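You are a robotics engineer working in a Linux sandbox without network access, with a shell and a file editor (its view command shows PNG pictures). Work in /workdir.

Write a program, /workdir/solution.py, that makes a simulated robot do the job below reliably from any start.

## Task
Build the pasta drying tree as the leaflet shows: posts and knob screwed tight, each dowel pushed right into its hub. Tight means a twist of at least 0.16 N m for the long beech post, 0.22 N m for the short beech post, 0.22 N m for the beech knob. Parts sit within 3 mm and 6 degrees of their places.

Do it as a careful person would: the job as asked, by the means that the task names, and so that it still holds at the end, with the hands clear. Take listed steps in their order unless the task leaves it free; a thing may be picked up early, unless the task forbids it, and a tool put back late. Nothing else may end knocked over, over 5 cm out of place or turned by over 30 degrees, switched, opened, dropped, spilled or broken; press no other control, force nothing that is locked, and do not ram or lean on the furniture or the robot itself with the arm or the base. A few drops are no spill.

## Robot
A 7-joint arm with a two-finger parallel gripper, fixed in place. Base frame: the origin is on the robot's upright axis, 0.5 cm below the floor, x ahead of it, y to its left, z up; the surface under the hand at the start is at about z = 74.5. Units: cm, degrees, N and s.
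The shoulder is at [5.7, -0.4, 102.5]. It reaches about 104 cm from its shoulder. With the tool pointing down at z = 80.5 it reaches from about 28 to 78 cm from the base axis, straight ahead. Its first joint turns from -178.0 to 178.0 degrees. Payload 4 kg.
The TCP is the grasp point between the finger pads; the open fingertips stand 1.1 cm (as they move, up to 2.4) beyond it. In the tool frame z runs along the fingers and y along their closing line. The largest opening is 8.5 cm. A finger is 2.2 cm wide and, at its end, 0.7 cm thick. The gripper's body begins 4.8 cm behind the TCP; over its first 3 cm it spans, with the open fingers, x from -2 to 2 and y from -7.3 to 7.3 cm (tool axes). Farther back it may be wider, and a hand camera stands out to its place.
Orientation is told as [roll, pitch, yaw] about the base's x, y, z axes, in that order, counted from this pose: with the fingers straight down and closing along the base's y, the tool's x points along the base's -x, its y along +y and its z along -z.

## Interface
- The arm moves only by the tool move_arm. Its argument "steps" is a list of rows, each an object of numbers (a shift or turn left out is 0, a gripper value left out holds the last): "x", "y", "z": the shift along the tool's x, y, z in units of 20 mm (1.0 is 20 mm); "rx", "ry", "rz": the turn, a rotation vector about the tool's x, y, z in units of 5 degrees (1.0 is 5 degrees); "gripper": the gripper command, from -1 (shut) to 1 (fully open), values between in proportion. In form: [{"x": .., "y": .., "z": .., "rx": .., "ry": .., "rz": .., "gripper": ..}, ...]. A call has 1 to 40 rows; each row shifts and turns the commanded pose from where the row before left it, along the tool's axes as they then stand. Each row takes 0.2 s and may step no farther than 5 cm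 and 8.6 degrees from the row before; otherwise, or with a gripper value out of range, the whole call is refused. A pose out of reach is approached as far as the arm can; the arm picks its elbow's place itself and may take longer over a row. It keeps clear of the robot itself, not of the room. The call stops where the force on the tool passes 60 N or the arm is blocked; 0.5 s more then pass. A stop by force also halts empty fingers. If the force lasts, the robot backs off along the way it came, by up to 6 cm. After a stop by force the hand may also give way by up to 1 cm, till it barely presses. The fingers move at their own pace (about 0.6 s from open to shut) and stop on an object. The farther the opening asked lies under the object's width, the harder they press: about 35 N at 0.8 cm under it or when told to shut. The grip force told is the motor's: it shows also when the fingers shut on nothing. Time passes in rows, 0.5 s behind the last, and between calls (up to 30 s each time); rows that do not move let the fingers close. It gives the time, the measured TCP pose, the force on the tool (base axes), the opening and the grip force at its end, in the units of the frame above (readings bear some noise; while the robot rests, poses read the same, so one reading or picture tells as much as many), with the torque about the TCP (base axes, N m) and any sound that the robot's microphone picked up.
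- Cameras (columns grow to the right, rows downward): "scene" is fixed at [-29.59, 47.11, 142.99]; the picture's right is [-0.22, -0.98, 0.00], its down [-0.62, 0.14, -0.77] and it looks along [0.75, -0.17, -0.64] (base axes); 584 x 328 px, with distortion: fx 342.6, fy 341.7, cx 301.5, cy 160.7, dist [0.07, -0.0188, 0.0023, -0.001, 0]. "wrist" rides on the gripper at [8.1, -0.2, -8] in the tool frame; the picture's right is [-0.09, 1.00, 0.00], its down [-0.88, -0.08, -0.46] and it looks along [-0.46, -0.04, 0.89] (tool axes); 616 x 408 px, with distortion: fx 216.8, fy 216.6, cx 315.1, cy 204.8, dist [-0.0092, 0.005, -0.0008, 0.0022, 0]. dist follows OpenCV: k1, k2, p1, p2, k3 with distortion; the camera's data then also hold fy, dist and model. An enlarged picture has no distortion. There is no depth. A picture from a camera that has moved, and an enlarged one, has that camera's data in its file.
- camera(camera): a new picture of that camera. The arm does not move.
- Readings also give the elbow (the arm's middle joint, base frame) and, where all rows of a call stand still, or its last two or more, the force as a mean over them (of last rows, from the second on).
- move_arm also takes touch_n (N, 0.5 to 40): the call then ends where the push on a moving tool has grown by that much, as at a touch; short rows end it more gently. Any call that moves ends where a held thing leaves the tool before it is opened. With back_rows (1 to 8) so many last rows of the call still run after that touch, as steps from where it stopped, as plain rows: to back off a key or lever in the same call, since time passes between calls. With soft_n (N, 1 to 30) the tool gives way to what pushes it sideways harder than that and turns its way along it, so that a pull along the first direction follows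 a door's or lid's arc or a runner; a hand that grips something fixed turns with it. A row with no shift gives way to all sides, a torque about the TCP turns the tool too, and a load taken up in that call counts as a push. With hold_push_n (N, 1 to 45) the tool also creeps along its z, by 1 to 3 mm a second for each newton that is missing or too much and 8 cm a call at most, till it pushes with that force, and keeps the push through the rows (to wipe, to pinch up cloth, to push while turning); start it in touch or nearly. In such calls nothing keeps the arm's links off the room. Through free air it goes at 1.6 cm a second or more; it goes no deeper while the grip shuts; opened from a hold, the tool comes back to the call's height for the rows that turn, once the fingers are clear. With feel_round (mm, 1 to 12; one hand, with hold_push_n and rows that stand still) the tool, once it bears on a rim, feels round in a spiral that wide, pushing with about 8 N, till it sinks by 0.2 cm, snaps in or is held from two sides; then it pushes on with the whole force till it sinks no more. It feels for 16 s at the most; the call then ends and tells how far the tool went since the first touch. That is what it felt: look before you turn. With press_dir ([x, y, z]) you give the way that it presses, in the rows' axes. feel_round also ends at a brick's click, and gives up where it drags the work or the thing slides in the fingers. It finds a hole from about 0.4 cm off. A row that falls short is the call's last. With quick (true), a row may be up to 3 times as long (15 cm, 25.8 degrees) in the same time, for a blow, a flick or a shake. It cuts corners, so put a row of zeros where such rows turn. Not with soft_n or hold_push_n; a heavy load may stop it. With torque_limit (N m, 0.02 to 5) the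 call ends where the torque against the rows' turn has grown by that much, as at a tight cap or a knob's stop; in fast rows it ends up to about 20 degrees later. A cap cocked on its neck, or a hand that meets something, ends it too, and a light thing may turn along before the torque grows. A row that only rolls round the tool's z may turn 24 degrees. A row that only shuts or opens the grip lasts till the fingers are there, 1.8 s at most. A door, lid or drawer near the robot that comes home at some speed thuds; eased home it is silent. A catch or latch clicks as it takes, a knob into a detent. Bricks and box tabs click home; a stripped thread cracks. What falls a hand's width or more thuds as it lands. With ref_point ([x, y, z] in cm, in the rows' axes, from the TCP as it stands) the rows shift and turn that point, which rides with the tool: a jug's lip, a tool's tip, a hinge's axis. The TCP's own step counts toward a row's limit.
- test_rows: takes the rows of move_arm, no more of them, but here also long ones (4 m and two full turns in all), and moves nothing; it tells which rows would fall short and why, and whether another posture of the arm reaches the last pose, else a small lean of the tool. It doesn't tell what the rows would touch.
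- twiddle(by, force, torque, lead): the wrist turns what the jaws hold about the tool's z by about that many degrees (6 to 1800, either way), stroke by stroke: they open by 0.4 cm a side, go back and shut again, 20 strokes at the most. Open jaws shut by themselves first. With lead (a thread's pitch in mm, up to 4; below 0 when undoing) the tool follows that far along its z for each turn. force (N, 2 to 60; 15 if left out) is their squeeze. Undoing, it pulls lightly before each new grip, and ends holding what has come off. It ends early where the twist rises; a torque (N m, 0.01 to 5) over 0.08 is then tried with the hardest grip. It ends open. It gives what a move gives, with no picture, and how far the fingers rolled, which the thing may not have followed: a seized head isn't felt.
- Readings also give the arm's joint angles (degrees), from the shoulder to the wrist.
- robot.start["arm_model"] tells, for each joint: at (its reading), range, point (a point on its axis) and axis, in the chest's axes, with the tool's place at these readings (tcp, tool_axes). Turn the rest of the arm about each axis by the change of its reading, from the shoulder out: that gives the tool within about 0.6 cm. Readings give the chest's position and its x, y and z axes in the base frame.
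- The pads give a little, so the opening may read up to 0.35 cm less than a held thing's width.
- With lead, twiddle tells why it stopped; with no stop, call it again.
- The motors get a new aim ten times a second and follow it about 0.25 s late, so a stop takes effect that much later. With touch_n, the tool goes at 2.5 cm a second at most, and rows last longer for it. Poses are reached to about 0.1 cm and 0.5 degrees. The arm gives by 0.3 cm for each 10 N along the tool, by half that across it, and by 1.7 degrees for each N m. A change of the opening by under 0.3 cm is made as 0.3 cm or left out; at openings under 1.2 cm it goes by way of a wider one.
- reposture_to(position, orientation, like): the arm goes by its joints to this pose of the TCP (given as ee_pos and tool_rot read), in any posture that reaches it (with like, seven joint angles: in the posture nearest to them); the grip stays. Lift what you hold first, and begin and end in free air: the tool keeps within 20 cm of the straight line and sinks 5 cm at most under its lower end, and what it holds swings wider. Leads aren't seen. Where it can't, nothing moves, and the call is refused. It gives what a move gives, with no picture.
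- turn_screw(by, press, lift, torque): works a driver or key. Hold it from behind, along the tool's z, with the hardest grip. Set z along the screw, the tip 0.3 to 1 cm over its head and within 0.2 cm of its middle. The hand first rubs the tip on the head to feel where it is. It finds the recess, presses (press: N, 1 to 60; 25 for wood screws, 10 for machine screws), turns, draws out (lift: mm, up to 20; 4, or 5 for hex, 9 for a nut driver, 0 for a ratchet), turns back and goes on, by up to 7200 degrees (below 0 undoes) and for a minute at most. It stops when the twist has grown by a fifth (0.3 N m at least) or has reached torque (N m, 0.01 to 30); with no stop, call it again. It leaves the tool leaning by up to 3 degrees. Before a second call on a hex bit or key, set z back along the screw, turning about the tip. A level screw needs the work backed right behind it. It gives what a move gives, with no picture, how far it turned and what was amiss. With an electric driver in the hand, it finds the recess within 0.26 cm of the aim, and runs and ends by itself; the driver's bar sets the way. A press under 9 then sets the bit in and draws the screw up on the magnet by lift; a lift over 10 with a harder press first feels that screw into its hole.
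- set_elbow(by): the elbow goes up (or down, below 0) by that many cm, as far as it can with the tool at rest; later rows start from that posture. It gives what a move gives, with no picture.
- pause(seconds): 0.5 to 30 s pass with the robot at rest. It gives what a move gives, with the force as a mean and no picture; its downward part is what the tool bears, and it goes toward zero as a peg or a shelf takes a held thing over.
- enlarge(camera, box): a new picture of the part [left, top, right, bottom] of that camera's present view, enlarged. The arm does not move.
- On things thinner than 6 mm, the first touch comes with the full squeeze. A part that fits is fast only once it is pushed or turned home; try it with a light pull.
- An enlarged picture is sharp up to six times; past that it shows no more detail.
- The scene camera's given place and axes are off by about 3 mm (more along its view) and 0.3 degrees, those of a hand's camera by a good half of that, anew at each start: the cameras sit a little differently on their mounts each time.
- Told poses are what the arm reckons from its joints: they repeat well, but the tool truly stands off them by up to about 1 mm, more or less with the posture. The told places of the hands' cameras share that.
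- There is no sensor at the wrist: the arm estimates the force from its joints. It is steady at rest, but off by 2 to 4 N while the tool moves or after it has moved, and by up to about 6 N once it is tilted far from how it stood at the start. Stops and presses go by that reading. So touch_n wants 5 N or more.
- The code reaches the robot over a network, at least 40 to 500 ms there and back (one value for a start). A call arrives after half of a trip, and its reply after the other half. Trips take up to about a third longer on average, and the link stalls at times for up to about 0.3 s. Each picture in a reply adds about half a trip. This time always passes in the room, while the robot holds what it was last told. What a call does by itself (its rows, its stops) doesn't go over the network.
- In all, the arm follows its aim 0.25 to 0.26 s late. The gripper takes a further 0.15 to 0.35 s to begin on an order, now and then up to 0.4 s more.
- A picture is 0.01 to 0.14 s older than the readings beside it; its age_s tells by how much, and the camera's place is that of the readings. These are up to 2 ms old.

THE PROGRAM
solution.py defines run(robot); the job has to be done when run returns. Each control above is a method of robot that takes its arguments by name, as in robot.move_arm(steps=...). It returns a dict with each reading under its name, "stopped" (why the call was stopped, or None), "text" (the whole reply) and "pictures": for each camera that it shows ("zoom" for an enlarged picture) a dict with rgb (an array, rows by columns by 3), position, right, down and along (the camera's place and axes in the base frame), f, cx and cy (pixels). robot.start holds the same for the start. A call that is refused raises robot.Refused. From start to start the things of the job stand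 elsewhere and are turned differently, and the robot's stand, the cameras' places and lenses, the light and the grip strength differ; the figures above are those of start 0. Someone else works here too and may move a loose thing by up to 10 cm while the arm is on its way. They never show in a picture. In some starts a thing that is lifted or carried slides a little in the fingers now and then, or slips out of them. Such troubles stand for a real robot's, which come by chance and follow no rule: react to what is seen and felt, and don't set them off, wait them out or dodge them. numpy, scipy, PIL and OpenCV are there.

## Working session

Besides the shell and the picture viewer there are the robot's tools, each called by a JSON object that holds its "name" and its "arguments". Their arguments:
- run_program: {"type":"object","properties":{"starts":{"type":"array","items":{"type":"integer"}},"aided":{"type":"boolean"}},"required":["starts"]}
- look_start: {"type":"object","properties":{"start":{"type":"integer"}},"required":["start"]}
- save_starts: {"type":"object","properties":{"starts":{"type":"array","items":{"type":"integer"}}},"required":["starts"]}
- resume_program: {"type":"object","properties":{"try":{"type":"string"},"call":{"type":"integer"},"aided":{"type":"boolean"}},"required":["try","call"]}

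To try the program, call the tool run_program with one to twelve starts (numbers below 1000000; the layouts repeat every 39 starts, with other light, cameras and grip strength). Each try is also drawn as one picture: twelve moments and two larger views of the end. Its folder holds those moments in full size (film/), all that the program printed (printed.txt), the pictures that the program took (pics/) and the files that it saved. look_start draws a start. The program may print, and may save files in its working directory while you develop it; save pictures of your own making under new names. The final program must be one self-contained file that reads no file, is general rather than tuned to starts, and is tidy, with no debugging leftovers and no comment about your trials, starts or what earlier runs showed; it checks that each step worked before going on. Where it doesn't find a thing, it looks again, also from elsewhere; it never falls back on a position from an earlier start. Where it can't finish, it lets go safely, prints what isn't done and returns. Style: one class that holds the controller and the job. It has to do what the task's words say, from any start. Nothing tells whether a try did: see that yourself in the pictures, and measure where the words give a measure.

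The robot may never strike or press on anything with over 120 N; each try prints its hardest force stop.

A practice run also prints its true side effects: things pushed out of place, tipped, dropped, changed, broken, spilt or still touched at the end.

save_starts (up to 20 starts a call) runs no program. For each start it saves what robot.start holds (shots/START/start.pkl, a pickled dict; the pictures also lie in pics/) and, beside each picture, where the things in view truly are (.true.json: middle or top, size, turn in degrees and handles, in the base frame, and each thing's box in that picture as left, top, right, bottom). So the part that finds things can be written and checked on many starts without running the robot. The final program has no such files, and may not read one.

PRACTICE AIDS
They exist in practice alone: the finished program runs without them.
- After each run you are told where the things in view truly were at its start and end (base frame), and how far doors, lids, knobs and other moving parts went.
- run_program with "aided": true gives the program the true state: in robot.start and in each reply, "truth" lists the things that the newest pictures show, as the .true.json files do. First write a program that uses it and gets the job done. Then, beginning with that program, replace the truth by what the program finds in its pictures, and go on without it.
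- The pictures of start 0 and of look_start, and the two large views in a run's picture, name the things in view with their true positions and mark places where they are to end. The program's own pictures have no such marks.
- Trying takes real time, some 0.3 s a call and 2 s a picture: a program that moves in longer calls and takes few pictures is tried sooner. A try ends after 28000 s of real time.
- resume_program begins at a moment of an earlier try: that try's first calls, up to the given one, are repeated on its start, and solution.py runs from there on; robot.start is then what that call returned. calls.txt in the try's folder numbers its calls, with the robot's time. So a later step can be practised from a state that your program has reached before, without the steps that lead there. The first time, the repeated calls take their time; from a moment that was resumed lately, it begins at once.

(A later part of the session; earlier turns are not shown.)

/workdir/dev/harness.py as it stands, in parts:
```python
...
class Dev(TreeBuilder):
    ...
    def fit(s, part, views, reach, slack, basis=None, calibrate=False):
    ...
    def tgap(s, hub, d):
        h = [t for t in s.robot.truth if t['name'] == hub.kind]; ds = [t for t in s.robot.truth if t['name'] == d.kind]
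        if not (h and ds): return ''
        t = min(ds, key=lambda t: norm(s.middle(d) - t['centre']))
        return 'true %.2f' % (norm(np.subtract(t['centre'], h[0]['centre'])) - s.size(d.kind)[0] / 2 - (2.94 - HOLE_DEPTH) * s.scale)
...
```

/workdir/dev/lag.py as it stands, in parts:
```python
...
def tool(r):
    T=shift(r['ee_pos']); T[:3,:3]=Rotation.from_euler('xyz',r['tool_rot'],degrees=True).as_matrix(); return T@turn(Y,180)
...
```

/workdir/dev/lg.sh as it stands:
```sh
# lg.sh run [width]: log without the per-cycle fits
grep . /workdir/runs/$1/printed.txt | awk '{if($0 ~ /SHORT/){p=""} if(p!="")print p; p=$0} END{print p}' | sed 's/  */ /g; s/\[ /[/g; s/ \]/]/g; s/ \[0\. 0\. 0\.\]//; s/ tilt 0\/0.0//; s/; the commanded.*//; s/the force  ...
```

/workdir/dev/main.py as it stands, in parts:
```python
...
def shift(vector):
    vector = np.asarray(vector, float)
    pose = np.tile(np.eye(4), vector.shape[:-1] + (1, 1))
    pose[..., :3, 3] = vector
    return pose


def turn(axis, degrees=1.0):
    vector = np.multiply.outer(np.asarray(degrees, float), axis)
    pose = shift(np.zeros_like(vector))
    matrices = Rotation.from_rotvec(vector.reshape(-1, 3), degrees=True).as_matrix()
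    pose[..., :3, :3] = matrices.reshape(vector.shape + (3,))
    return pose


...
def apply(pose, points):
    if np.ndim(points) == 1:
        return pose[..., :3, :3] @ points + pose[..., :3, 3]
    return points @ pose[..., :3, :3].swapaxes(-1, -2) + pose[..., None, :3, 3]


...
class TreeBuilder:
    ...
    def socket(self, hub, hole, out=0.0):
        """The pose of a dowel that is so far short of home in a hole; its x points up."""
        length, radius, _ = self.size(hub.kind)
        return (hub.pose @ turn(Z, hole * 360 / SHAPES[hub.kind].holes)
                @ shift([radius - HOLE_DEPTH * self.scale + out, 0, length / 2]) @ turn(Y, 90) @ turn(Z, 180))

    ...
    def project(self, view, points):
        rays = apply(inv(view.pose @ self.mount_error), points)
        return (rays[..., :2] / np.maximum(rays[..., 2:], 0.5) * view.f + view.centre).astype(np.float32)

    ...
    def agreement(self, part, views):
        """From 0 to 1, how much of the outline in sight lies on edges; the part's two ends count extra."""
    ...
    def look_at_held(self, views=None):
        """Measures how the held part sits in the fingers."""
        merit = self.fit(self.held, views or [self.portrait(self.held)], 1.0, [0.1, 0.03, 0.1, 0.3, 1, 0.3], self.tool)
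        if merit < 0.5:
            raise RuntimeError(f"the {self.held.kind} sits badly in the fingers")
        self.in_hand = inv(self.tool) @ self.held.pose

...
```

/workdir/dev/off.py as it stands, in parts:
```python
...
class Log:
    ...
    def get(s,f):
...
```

View /workdir/runs/025_start12/film.png

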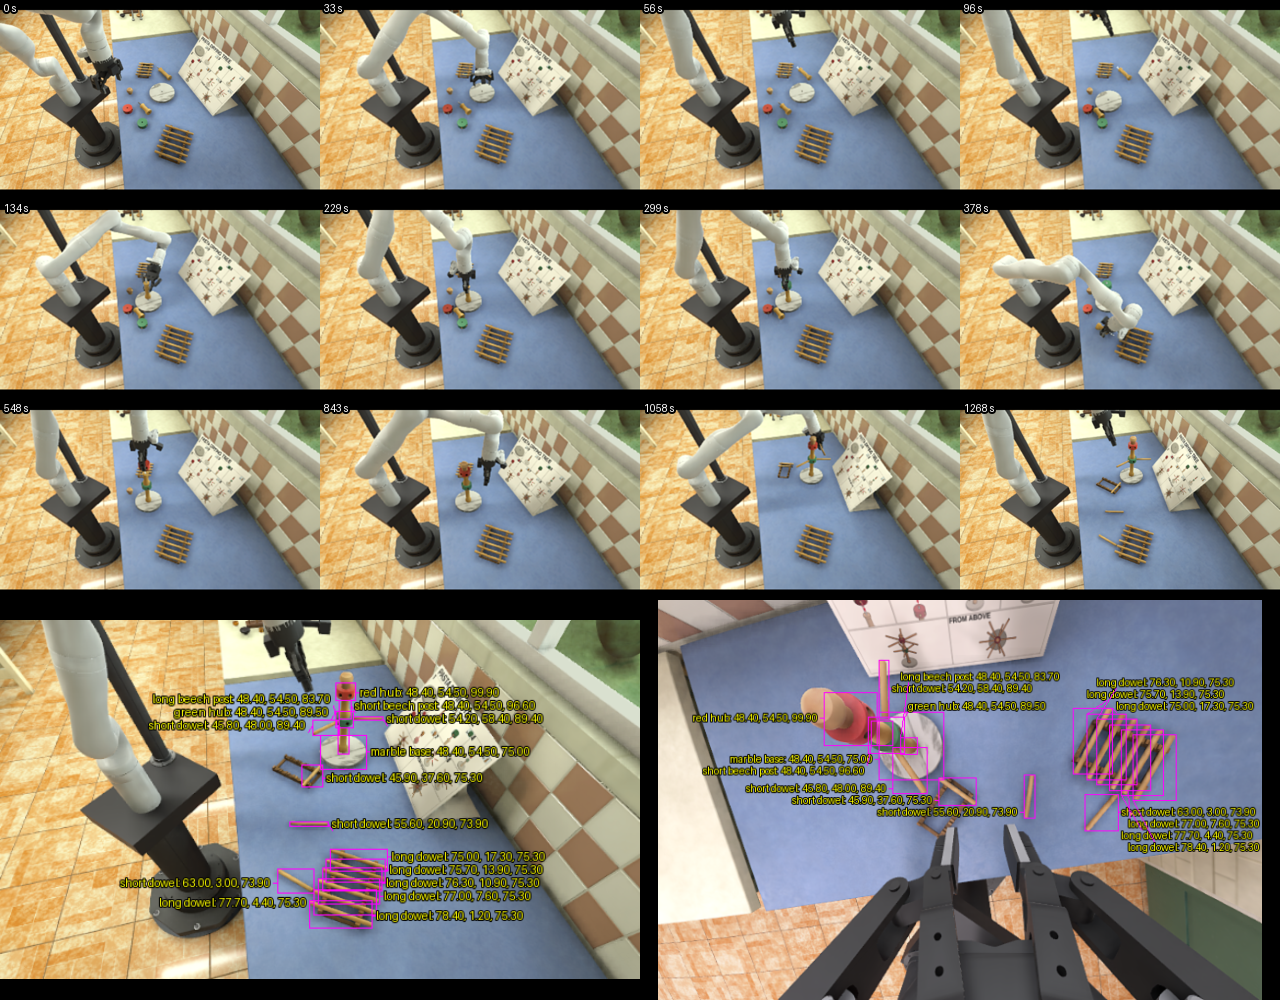

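```bash
cd /workdir && f(){ sh dev/lg.sh $1 170 | awk -v a=$2 -v b=$3 '{n=substr($1,2)+0; if (n>=a && n<=b) print}' | grep -v "fit \(red\|green\) hub.*NOPE"; }; echo 12; f 025_start12 300 330; echo 3; f 025_start3 536 554; echo 1; f 025_start1 336 360
```

```text
12
 #300 t997 took short dowel 1.19 1.21 40.8
 #303 t1003 fit short dowel 0.94 d [-0. 0.01 -0.02] [-0. -0.2 -0.2] ERR [0.12 -0.06 0.07] tilt 90/90.2
 #305 t1005 fit green hub 0.76 d [0.05 0.03 0.] [0. 0. -0.] ERR [0.07 0.08 0.09] yaw 0.2
 #306 t1007 trim off [0.03 -0.1 0.04] [0. -0.1 0.2]
 #307 t1008 trim off [-0.02 0.11 -0.02] [-0.1 0.5 0.2]
 #310 t1013 SHORT 1.69 pos [-0.15 -0.01 1.28] F [-3.3 1.4 6.7] true 1.42
 #312 t1017 SHORT 1.44 pos [-0.15 -0.03 1.1] F [-1.2 0.9 1.2] true 1.12
 #314 t1021 SHORT 1.38 pos [-0.16 -0.02 0.97] F [-3.4 -0. 4.3] true 1.12
 #316 t1025 SHORT 1.30 pos [-0.2 -0.02 0.87] F [-1.9 -0.9 0.1] true 0.92
 #318 t1029 SHORT 1.26 pos [-0.2 0.01 0.85] F [-1.4 1.5 2.8] true 0.92
 #326 t1045 fit base 0.50 d [0.84 1.85 0.] ERR [2.43 42.94 -19.86] tilt 36/0.0 S 1.006/1.012
 #326 t1045 survey 8 missing {}
 #327 t1058 move_arm [47.59 67.45 91.91] F [-2. 2. -1.] q [53 61 -20 36 21 63 106] ['heard: thud']
 #329 t1058 fit short dowel 0.24 d [0. 0.03 0.] [-0. -0. 0.2] ERR [0.29 -0.47 1.41] tilt 152/90.2
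3
 #537 t1470 fit red hub 0.86 d [0.03 -0.06 -0.01] [0. 0. 0.1] ERR [0.11 -0.11 0.11] yaw -1.6
 #542 t1478 SHORT 1.37 pos [-0.11 -0.03 1.1] F [-1.8 0.1 3.] true 1.20
 #544 t1483 SHORT 1.26 pos [-0.2 -0. 0.89] F [-0.7 0.6 3.3] true 0.99
 #546 t1487 SHORT 1.22 pos [-0.16 0.02 0.84] F [-4.9 0.1 0.3] true 0.92
 #553 t1496 fit red hub 0.86 d [-0.07 0.02 0.] [0. 0. -0.] ERR [0.04 -0.1 0.11] yaw -1.6
 #554 t1496 fit long dowel 0.98 d [-0. -0. 0.38] [0.2 -0. 0.] ERR [0.04 -0.05 0.11] tilt 90/90.0
 #554 t1496 GAP 0.88 true 0.92
1
 #336 t1053 fit short dowel 0.87 d [-0.09 0.07 0.13] [-0.1 -0.4 0.] ERR [-0.05 -0.07 0.2] tilt 91/90.7
 #338 t1055 fit green hub 0.89 d [-0.09 0.04 0.] [0. 0. 0.1] ERR [-0.14 -0.09 0.2] yaw -0.8
 #343 t1064 SHORT 1.56 pos [-0.1 0.02 1.39] F [0.8 -1.2 5.] true 1.21
 #345 t1068 SHORT 1.36 pos [-0.11 0.01 1.07] F [0.7 -0.8 3.] true 0.90
 #347 t1072 SHORT 1.17 pos [-0.13 0.01 0.85] F [2.2 -0.8 4.] true 0.70
 #349 t1075 SHORT 1.01 pos [-0.18 0.01 0.66] F [-1.2 -1.5 4.] true 0.49
 #351 t1079 SHORT 0.83 pos [-0.19 0.02 0.48] F [-0.1 -0. 4.] true 0.40
 #353 t1083 SHORT 0.83 pos [-0.18 0. 0.38] F [2.2 0.6 3.1] true 0.19
 #359 t1091 fit green hub 0.90 d [0.09 -0.04 0.] [0. 0. 0.1] ERR [-0.05 -0.03 0.2] yaw -0.7
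 #360 t1091 fit short dowel 0.90 d [-0. 0. -0.16] [0.2 -0. 0.] ERR [0.01 -0.12 0.3] tilt 91/90.0
 #360 t1091 GAP 0.34 true 0.27
```

```bash
cd /workdir/dev && cat off.py && cat > t5.py <<'E'
from off import *
L=Log('025_start7'); b,part,views,f=L.get(4)
v=views[0]
pal=np.array([[0,0,0],[200,120,60],[200,200,200],[60,160,220],[0,0,255],[0,200,0]],np.uint8)
x,y=b.project(v,np.array([47.6,1.3,75.4])).astype(int)
print(np.median(v.tint[y-20:y+20,x-20:x+20],(0,1)), v.rgb[y+15,x])
cv2.imwrite('../view/a.png',np.hstack([v.rgb[...,::-1].astype(np.uint8),pal[v.labels]]))
E
python t5.py
```

```text
# offline replay of logged fits
import sys,glob
exec(open('/workdir/dev/main.py').read()+open('/workdir/dev/harness.py').read());KEEP=0
PAL=np.array([[0,0,0],[200,90,30],[190,190,190],[60,160,230],[0,0,220],[0,170,0]],np.uint8)
class Log:
    def __init__(s,run): s.fits,s.pics,s.lens=pickle.load(open('/workdir/runs/%s/log.pkl'%run,'rb'))
    def get(s,f):
        if isinstance(f,int): f=[x for x in s.fits if x['n']==f][-1]
        b=Dev.__new__(Dev);vars(b).update(pickle.loads(zlib.decompress(f['state'])));b.lens=s.lens;b.quiet=True
        b.robot=Record(n=f['n'],clock=0,truth=f['truth']);views=[];keep=b.tool,b.opening
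        for i in f['views']:
            p,b.opening=s.pics[i];views.append(b.view({**p,'rgb':cv2.imdecode(p['rgb'],1)[...,::-1]}))
        b.place_tool(keep[0]);b.opening=keep[1];part=None
        if 'pose' in f:
            part=next((p for p in b.tree+b.loose+[b.held] if p and p.kind==f['kind'] and np.allclose(p.pose,f['pose'],atol=1e-3)),None) or new_part(f['kind'],f['pose']);part.holes=f['holes']
        return b,part,views,f
def sheet(ims,cols=3,w=500):
    ims=[cv2.resize(i,None,fx=min(w/i.shape[1],w*.66/i.shape[0]),fy=min(w/i.shape[1],w*.66/i.shape[0]),interpolation=cv2.INTER_AREA) for i in ims]
    H=max(i.shape[0] for i in ims);W=max(i.shape[1] for i in ims)
    ims=[cv2.copyMakeBorder(i,0,H-i.shape[0],0,W-i.shape[1],0) for i in ims]
    while len(ims)%cols: ims.append(ims[0]*0)
    cv2.imwrite('/workdir/view/a.png',np.vstack([np.hstack(ims[i:i+cols]) for i in range(0,len(ims),cols)]))
[ 0.06 -0.06] [23.72 18.72 15.66]
```

View /workdir/view/a.png

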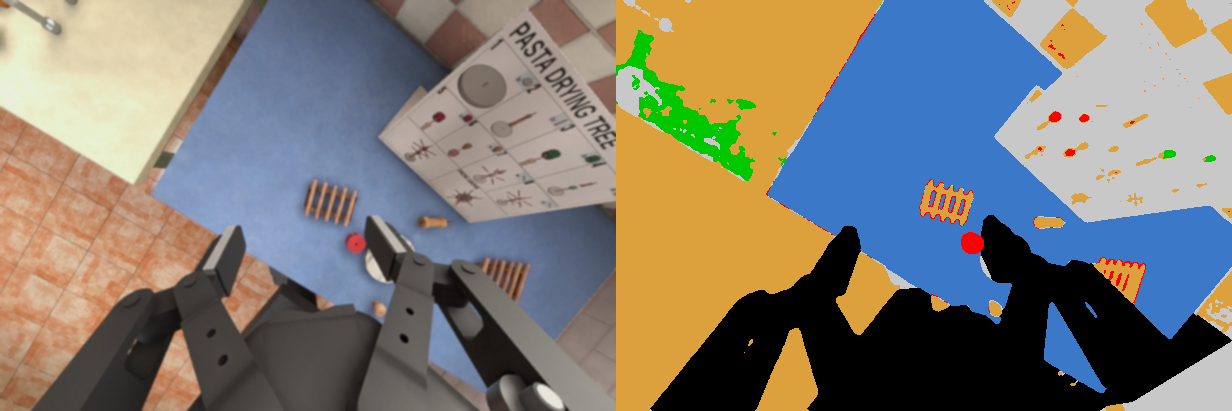

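```bash
cd /workdir/dev
cat > t6.py <<'E'
from off import *
for run in sys.argv[1:]:
    L=Log(run); o=''; last=-9
    for f in L.fits:
        if 'hub' in f['kind'] and f['args'][1]==[0,0.05,0.3,0,0,0]:
            b,part,views,f=L.get(f)
            if f['n']-last>3:
                print(o); o=run[4:]+' %d:'%f['n']
                g=[x for x in L.fits if x['n']<f['n'] and x['kind']==f['kind']][-1]
                b0,hub0,v0,g=L.get(g); b0.fit(hub0,v0,*g['args']); P=hub0.pose
                t0=[t for t in g['truth'] if t['name']==f['kind']][0]['centre']
            last=f['n']
            part.pose=P
            hole=max(range(part.holes),key=lambda h:b.socket(part,h)[:3,2]@b.held.pose[:3,2]); S=b.socket(part,hole)
            m=b.fit(part,views,0.5,[0,0.1,0.3,0,0,0],S); lean=-(part.pose-P)[:3,3]@S[:3,2]
            p=apply(inv(S),b.held.pose[:3,3])[2]
            t=[t for t in f['truth'] if t['name']==f['kind']][0]['centre']
            o+=' |%d %d %s'%(p*100,lean*100,int(100*float(b.tgap(part,b.held)[5:] or 9)))
    print(o)
E
python t6.py 025_start1 025_start3 025_start12 024_start24
```

```text
start1 232: |135 -2 127 |85 29 92 |52 20 60 |11 27 16 |-19 51 2 |-19 51 -2 |-27 66 -7
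start1 270: |130 0 132 |99 0 101 |69 4 78 |38 5 56 |8 6 34 |-15 1 3 |-20 6 -2
start1 308: |127 -3 125 |95 2 94 |62 -3 65 |28 -3 33 |-1 0 4 |-10 11 4
start1 343: |138 -7 121 |106 -2 90 |84 -5 70 |65 -8 49 |47 -6 40 |37 -5 19

start3 225: |128 5 129 |95 4 89 |60 4 59 |23 5 19 |0 7 9 |-10 23 9
start3 261: |127 3 141 |95 8 105 |73 0 83 |50 5 61 |31 3 47 |16 0 33 |-1 0 19 |-15 5 5 |-25 3 5
start3 302: |97 7 97 |62 3 55 |31 4 27 |-2 1 -3 |-5 7 -3 |-7 8 -3
start3 339: |115 5 133 |93 4 111 |74 6 92 |55 8 70 |54 1 70 |38 6 48 |33 6 48 |33 1 48 |19 3 38 |-1 6 16 |-4 -2 6 |-8 6 6
start3 387: |129 0 139 |94 2 98 |53 13 67 |19 20 35 |-2 12 6 |-15 23 6
start3 428: |115 7 114 |83 1 71 |47 4 42 |14 5 11 |0 6 1 |-20 35 1
start3 464: |118 11 119 |63 32 68 |35 10 36 |-13 36 5 |-16 38 2 |-32 55 2
start3 501: |114 14 120 |81 13 92 |51 9 56 |27 13 42 |8 10 21 |-7 7 0 |-27 36 0 |-15 13 0 |-26 32 0
start3 542: |110 7 120 |89 4 99 |84 5 92

start12 235: |123 1 123 |78 15 91 |28 34 51 |-17 48 7 |-38 74 2
start12 268: |116 1 117 |85 4 95 |56 4 59 |35 5 37 |14 8 28 |0 6 6 |-12 6 -4 |-14 4 -4 |-16 4 -4
start12 310: |127 7 142 |110 3 112 |96 4 112 |86 4 92 |84 0 92
start12 360: |146 -2 150 |148 3 149
start12 383: |144 12 150 |145 6 160
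start12 418: |159 -45 1086 |154 -62 1087 |154 -87 1088 |152 -64 1097 |149 -39 1097

start24 215: |119 2 129 |85 9 100 |66 5 86 |39 4 56 |9 9 28 |-11 5 1 |-14 7 1 |-17 7 1 |-29 25 1 |-40 44 8
start24 259: |138 1 154 |89 14 105 |47 17 62 |3 32 30 |-18 30 11 |-28 45 11 |-27 37 3 |-42 70 11
start24 298: |130 6 142 |99 2 112 |62 7 71 |18 14 30 |-18 26 0 |-26 42 11 |-30 55 1
start24 335: |127 5 139 |106 7 117 |82 7 95 |63 4 72 |35 6 41 |1 8 23 |-15 14 -4 |-24 24 0 |-29 26 -4 |-43 41 5
start24 379: |137 4 154 |109 2 122 |83 -2 99 |52 2 68 |26 2 46 |8 -1 24 |-10 11 1 |-24 36 10
start24 424: |114 5 121 |83 0 85 |32 23 49 |-16 42 18 |-31 58 5 |-49 82 13
start24 460: |110 6 115 |81 3 80 |27 32 49 |1 20 13 |-28 46 4 |-50 80 -1
start24 495: |117 5 125 |86 3 85 |38 15 55 |-8 22 6 |-34 57 6
start24 528: |113 7 125 |70 21 95 |33 27 55 |-1 35 25 |-20 28 6 |-44 65 5 |-57 84 6
start24 565: |117 7 127 |89 1 105 |62 0 69 |14 17 38 |-23 29 10 |-31 40 2 |-58 81 11
start24 602: |120 0 127 |77 10 91 |23 19 55 |-3 11 33 |-37 36 11 |-57 62 2 |-69 69 16
```

```bash
cd /workdir/dev && cat > held.py <<'E'
from off import *
import re
for run in sys.argv[1:]:
    L=Log(run); ns=[f['n'] for f in L.fits if 'args' in f and f['args'][1][:3]==[0.1,0.03,0.1]]
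    o=[]
    for l in open('../runs/%s/printed.txt'%run):
        m=re.match(r'\s*#(\d+) t\d+ fit (.*?) ([\d.]+) d \[(.*?)\] \[(.*?)\]',l)
        if m and int(m[1]) in ns:
            d=np.array(m[4].split(),float);r=np.array(m[5].split(),float)
            o.append('%s %s %s %.2f %.1f'%(m[1],m[2][0]+m[2].split()[-1][0],m[3],norm(d),norm(r)))
    print(run,'; '.join(o))
E
python held.py 025_start1 025_start3 025_start12 024_start24 022_start30 022_start4 022_start3; cd ..; grep -h "left the" runs/*/printed.txt | cut -c1-60 | head; grep -l "left the" runs/*/printed.txt
```

```text
025_start1 65 lp 0.76 0.05 0.0; 98 gh 0.91 0.07 0.2; 119 sp 0.87 0.07 0.1; 166 rh 0.76 0.05 0.1; 186 kk 0.75 0.07 0.2; 225 sd 0.90 0.09 0.5; 263 sd 0.87 0.13 0.4; 301 sd 0.93 0.13 0.6; 336 sd 0.87 0.17 0.4
025_start3 54 lp 0.89 0.05 0.3; 103 gh 0.95 0.08 0.2; 123 sp 0.90 0.05 0.1; 156 rh 0.78 0.02 0.3; 176 kk 0.83 0.02 0.0; 218 sd 0.94 0.06 0.1; 254 sd 0.92 0.03 0.1; 295 sd 0.92 0.04 0.1; 332 sd 0.95 0.05 0.1; 380 sd 0.95 0.07 0.1; 421 ld 0.97 0.08 0.1; 457 ld 0.92 0.08 0.2; 494 ld 0.98 0.04 0.1; 535 ld 0.98 0.06 0.2
025_start12 59 lp 0.79 0.04 0.2; 92 gh 0.88 0.11 0.3; 136 sp 0.88 0.03 0.0; 169 rh 0.76 0.04 0.1; 189 kk 0.75 0.05 0.2; 228 sd 0.89 0.02 0.3; 261 sd 0.91 0.04 0.3; 303 sd 0.94 0.02 0.3; 329 sd 0.24 0.03 0.2; 352 sd 0.93 0.06 0.4; 375 sd 0.94 0.15 0.9; 410 sd 0.70 0.18 0.3
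024_start24 208 sd 0.91 0.10 0.2; 252 sd 0.95 0.17 0.1; 291 sd 0.95 0.08 0.2; 328 sd 0.92 0.09 0.1; 372 sd 0.92 0.08 0.1; 417 ld 0.92 0.05 0.2; 453 ld 0.74 0.04 0.1; 488 ld 0.85 0.07 0.2; 521 ld 0.93 0.06 0.0; 558 ld 0.96 0.04 0.1; 595 ld 0.95 0.07 0.3
022_start30 76 lp 0.84 0.06 0.1; 107 gh 0.95 0.03 0.2; 127 sp 0.96 0.04 0.1; 159 rh 0.66 0.04 0.3; 179 kk 0.66 0.02 0.3; 217 sd 0.64 0.08 0.1; 220 sd 0.64 0.53 3.9; 223 sd 0.72 0.53 3.4; 226 sd 0.65 0.71 4.4; 229 sd 0.61 0.70 3.9; 241 sd 0.57 0.02 0.1; 244 sd 0.56 0.77 4.5; 270 sd 0.63 0.05 0.2; 273 sd 0.72 0.71 5.2; 276 sd 0.63 0.70 4.0; 279 sd 0.60 0.92 6.6; 282 sd 0.80 0.64 4.8; 294 sd 0.73 0.01 0.0; 297 sd 0.72 0.73 4.5; 300 sd 0.68 0.83 6.1; 303 sd 0.74 0.63 4.7; 306 sd 0.71 0.86 6.2; 331 sd 0.72 0.01 0.1; 334 sd 0.66 0.73 5.1; 337 sd 0.61 0.70 4.1; 340 sd 0.67 0.86 5.2; 343 sd 0.62 0.94 6.8
022_start4 76 lp 0.42 0.06 0.3; 107 gh 0.73 0.03 0.0; 140 sp 0.72 0.03 0.2; 172 rh 0.61 0.04 0.5; 192 kk 0.51 0.04 0.1; 230 sd 0.50 0.03 0.3; 233 sd 0.77 0.54 3.4; 236 sd 0.72 0.49 2.6; 239 sd 0.60 0.66 4.0; 242 sd 0.58 0.64 3.6; 251 sd 0.46 0.35 2.1; 254 sd 0.65 0.50 3.1; 257 sd 0.57 0.68 3.6; 260 sd 0.63 1.13 7.3; 263 sd 0.75 0.68 4.5; 285 sd 0.58 0.02 0.1; 288 sd 0.75 0.61 4.1; 291 sd 0.70 0.78 4.5; 294 sd 0.68 0.73 4.2; 297 sd 0.67 0.71 3.8; 306 sd 0.57 0.07 0.4; 309 sd 0.61 0.77 5.2; 312 sd 0.59 0.46 2.9; 315 sd 0.58 0.12 0.8; 339 sd 0.64 0.19 1.2; 342 sd 0.79 0.29 2.2; 345 sd 0.78 0.80 6.1; 348 sd 0.69 0.88 5.7; 351 sd 0.66 0.75 5.2
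022_start3 71 lp 0.89 0.04 0.2; 102 gh 0.92 0.06 0.4; 122 sp 0.94 0.05 0.2; 154 rh 0.71 0.05 0.2; 174 kk 0.66 0.04 0.0; 215 sd 0.57 0.06 0.4; 218 sd 0.76 0.57 3.1; 221 sd 0.62 0.68 3.7; 224 sd 0.57 0.58 3.1; 227 sd 0.50 0.66 3.5; 236 sd 0.49 0.29 1.8; 239 sd 0.40 0.08 0.3; 261 sd 0.60 0.06 0.3; 264 sd 0.77 0.54 3.1; 267 sd 0.69 0.62 3.2; 270 sd 0.64 0.63 3.3; 273 sd 0.60 0.71 3.9; 282 sd 0.59 0.14 0.7; 285 sd 0.57 0.63 3.2; 288 sd 0.46 1.18 7.0; 291 sd 0.60 0.71 4.5; 294 sd 0.54 0.72 3.9; 316 sd 0.56 0.11 0.5; 319 sd 0.73 0.58 3.0; 322 sd 0.62 0.56 2.9; 325 sd 0.54 0.60 3.2; 328 sd 0.45 0.61 3.3
go err [ 0.25 -0.15 -2.32] [-0.2 -0.4  0.1] t 36.0 p [60.55,
go err [-0.04  0.05 -6.03] [-0.15 -0.16  0.15] t 177.8 p [51
    assert 'out of reach' not in r['text'] and 'left the' no
   #35 t88 move_arm [43.45 32.49 79.63] F [-1.  0.  1.] q [3
   #82 t280 move_arm [ 41.64 -15.64  80.55] F [-1.  2. -0.] 
runs/006_start5/printed.txt
runs/009_start5/printed.txt
runs/012_start5/printed.txt
runs/021_start0/printed.txt
runs/025_start3/printed.txt
```

```bash
cd /workdir/dev && cat > t7.py <<'E'
from off import *
rng=np.random.default_rng(1)
for run in sys.argv[1:]:
    L=Log(run)
    for f in L.fits:
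        if 'args' in f and f['args'][1][:3]==[0.1,0.03,0.1]:
            b,part,views,f=L.get(f); P=part.pose
            m0=b.fit(part,views,*f['args']); Q=part.pose; o='%s %d %s %.2f:'%(run[4:],f['n'],part.kind,m0)
            for k in range(5):
                d=rng.uniform(-1,1,3)*[.6,.5,6]
                part.pose=b.tool@shift([d[0],0,d[1]+1])@turn(Y,d[2])@shift(-Z)@inv(b.tool)@Q
                b.in_hand=inv(b.tool)@part.pose
                try: b.look_at_held(views); m=b.agreement(part,views)
                except RuntimeError: m=0
                e=inv(Q)@part.pose
                o+=' |%.2f %.2f %.2f'%(m,norm(e[:2,3]),e[2,3])
            print(o.replace('0.','.'))
E
python t7.py 025_start1 025_start3
```

```text
start1 65 long post .76: |.75 .01 -.02 |.53 .05 .49 |.76 .01 .03 |.76 .02 -.05 |.76 .01 -.06
start1 98 green hub .91: |.91 .02 -.01 |.89 .06 .05 |.90 .02 .01 |.90 .01 -.00 |.90 .05 .05
start1 119 short post .88: |.90 .01 .09 |.88 .01 .01 |.87 .01 -.03 |.87 .01 -.03 |.89 .01 .13
start1 166 red hub .76: |.74 .06 .05 |.74 .04 .03 |.73 .16 .15 |.73 .14 .12 |.74 .01 -.01
start1 186 knob .75: |.74 .00 -.04 |.76 .01 .06 |.74 .01 -.08 |.77 .02 .03 |.76 .02 .02
start1 225 short dowel .91: |.91 .02 -.05 |.90 .01 -.02 |.90 .04 -.12 |.88 .05 .14 |.90 .01 -.01
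start1 263 short dowel .87: |.87 .00 -.03 |.87 .01 -.03 |.87 .03 -.10 |.87 .02 -.07 |.87 .02 -.04
start1 301 short dowel .93: |.93 .02 -.06 |.55 .24 .52 |.93 .00 .00 |.93 .00 -.02 |.91 .04 -.09
start1 336 short dowel .88: |.86 .03 -.08 |.88 .01 -.05 |.87 .02 -.06 |.87 .01 -.03 |.87 .03 -.08
start3 54 long post .89: |.68 .80 .02 |.88 .01 .02 |.89 .01 .04 |.87 .01 -.02 |.88 .01 .01
start3 103 green hub .94: |.97 .02 -.02 |.94 .07 .06 |.96 .03 -.02 |.93 .06 .06 |.95 .01 .00
start3 123 short post .90: |.90 .00 .05 |.88 .02 -.05 |.84 .01 -.09 |.90 .01 -.02 |.68 .03 -.27
start3 156 red hub .80: |.77 .05 -.03 |.79 .03 -.02 |.78 .11 .11 |.79 .02 .02 |.70 .17 -.15
start3 176 knob .84: |.82 .01 .01 |.84 .04 -.01 |.84 .08 -.05 |.84 .05 -.03 |.83 .11 .03
start3 218 short dowel .94: |.95 .01 -.02 |.94 .01 .02 |.94 .02 .04 |.94 .02 .05 |.94 .01 -.03
start3 254 short dowel .93: |.93 .01 .03 |.93 .01 .01 |.93 .00 .02 |.93 .00 .00 |.00 .18 .32
start3 295 short dowel .92: |.92 .00 .00 |.92 .01 .02 |.93 .01 .04 |.93 .01 -.02 |.92 .01 -.03
start3 332 short dowel .95: |.95 .00 -.00 |.95 .01 .01 |.55 .21 .46 |.95 .01 .04 |.95 .01 -.03
start3 380 short dowel .95: |.95 .00 .00 |.56 .19 .42 |.55 .20 .43 |.95 .01 -.02 |.95 .01 -.02
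start3 421 long dowel .97: |.97 .00 .01 |.96 .03 .05 |.83 .17 -.31 |.96 .02 .04 |.95 .15 .30
start3 457 long dowel .92: |.93 .01 -.02 |.93 .01 -.02 |.68 .13 .27 |.79 .10 -.20 |.92 .01 .02
start3 494 long dowel .98: |.98 .00 .01 |.76 .09 -.45 |.84 .06 -.12 |.97 .02 -.03 |.78 .09 -.45
start3 535 long dowel .97: |.83 .11 -.21 |.96 .03 -.04 |.94 .11 .23 |.94 .14 .29 |.97 .01 -.02
```

```bash
cd /workdir && grep -B1 -h "survey" runs/025_start{1,3,12}/printed.txt runs/022_*/printed.txt | grep "fit base" | sed 's/  */ /g; s/tilt.*//; s/d \[.*ERR//' | awk '{printf "%s %s %s%s%s%s; ", $1,$5,$6,$7,$8,$9}'
```

```text
#29 0.90 [-0.190.020.02]; #154 0.89 [-0.3-0.040.02]; #367 0.84 [-0.25-0.070.02]; #377 0.69 [-0.27-0.010.02]; #387 0.81 [-0.230.010.02]; #397 0.82 [-0.24-0.070.02]; #31 0.94 [0.02-0.030.01]; #91 0.96 [0.050.010.01]; #562 0.83 [0.070.050.01]; #574 0.82 [0.070.050.01]; #584 0.89 [0.080.020.01]; #594 0.83 [0.080.040.01]; #29 0.95 [0.10.010.04]; #47 0.97 [0.17-0.10.04]; #109 0.96 [0.17-0.10.04]; #326 0.50 [2.4342.94-19.86]; #336 0.75 [-0.020.090.04]; #371 0.91 [0.070.080.04]; #394 0.92 [0.140.060.04]; #28 0.94 [0.10.02-0.03]; #223 0.07 [19.3739.35-0.03]; #240 0.82 [0.070.06-0.03]; #276 0.83 [0.040.08-0.03]; #298 0.06 [18.2838.43-0.03]; #30 0.94 [0.05-0.04-0.09]; #48 0.95 [0.020.03-0.09]; #234 0.07 [32.213.09-0.09]; #246 0.06 [32.362.74-0.09]; #280 0.08 [33.433.71-0.09]; #301 0.07 [32.193.13-0.09]; #27 0.92 [-0.10.2-0.12]; #238 0.12 [27.17-67.58-0.12]; #254 0.18 [49.1714.53-0.12]; #291 0.22 [27.03-67.57-0.12]; #315 0.12 [27.17-67.69-0.12]; #27 0.92 [0.040.09-0.03]; #249 0.83 [0.080.05-0.03]; #270 0.83 [0.010.12-0.03]; #304 0.95 [-0.0.09-0.03]; #324 0.82 [0.03-0.02-0.03]; 
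```

```bash
cd /workdir/dev && ls ../runs/022_start24/*survey* ../runs/022_start3/*survey*; cat ov.py; cd ..; python - <<'E'
import cv2,numpy as np,glob
fs=['runs/022_start24/o223_survey.jpg','runs/022_start3/o234_survey.jpg','runs/025_start3/o562_survey.jpg']
cv2.imwrite('view/a.png',cv2.resize(np.vstack([cv2.imread(f) for f in fs]),None,fx=.75,fy=.75,interpolation=cv2.INTER_AREA))
E
```

```text
../runs/022_start24/o028_survey.jpg
../runs/022_start24/o223_survey.jpg
../runs/022_start24/o240_survey.jpg
../runs/022_start24/o276_survey.jpg
../runs/022_start24/o298_survey.jpg
../runs/022_start3/o030_survey.jpg
../runs/022_start3/o048_survey.jpg
../runs/022_start3/o234_survey.jpg
../runs/022_start3/o246_survey.jpg
../runs/022_start3/o280_survey.jpg
../runs/022_start3/o301_survey.jpg
import cv2,numpy as np,glob,sys
# ov.py run scale n n run2: n ...   -> view/a.png (panels of 3)
sc=float(sys.argv[1]);ims=[]
for a in sys.argv[2:]:
    if 'start' in a: D='/workdir/runs/%s/'%a;continue
    for f in sorted(glob.glob(D+'o%03d*'%int(a))):
        im=cv2.imread(f);n=round(im.shape[1]/616)
        for p in np.array_split(im,n,1):
            p=cv2.resize(p,(int(616*sc),int(400*sc)),interpolation=cv2.INTER_AREA);cv2.putText(p,a,(3,14),0,.5,(0,255,255));ims.append(p)
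while len(ims)>3 and len(ims)%3: ims.append(ims[0]*0)
cv2.imwrite('/workdir/view/a.png',np.vstack([np.hstack(ims[i:i+3]) for i in range(0,len(ims),3)]))
```

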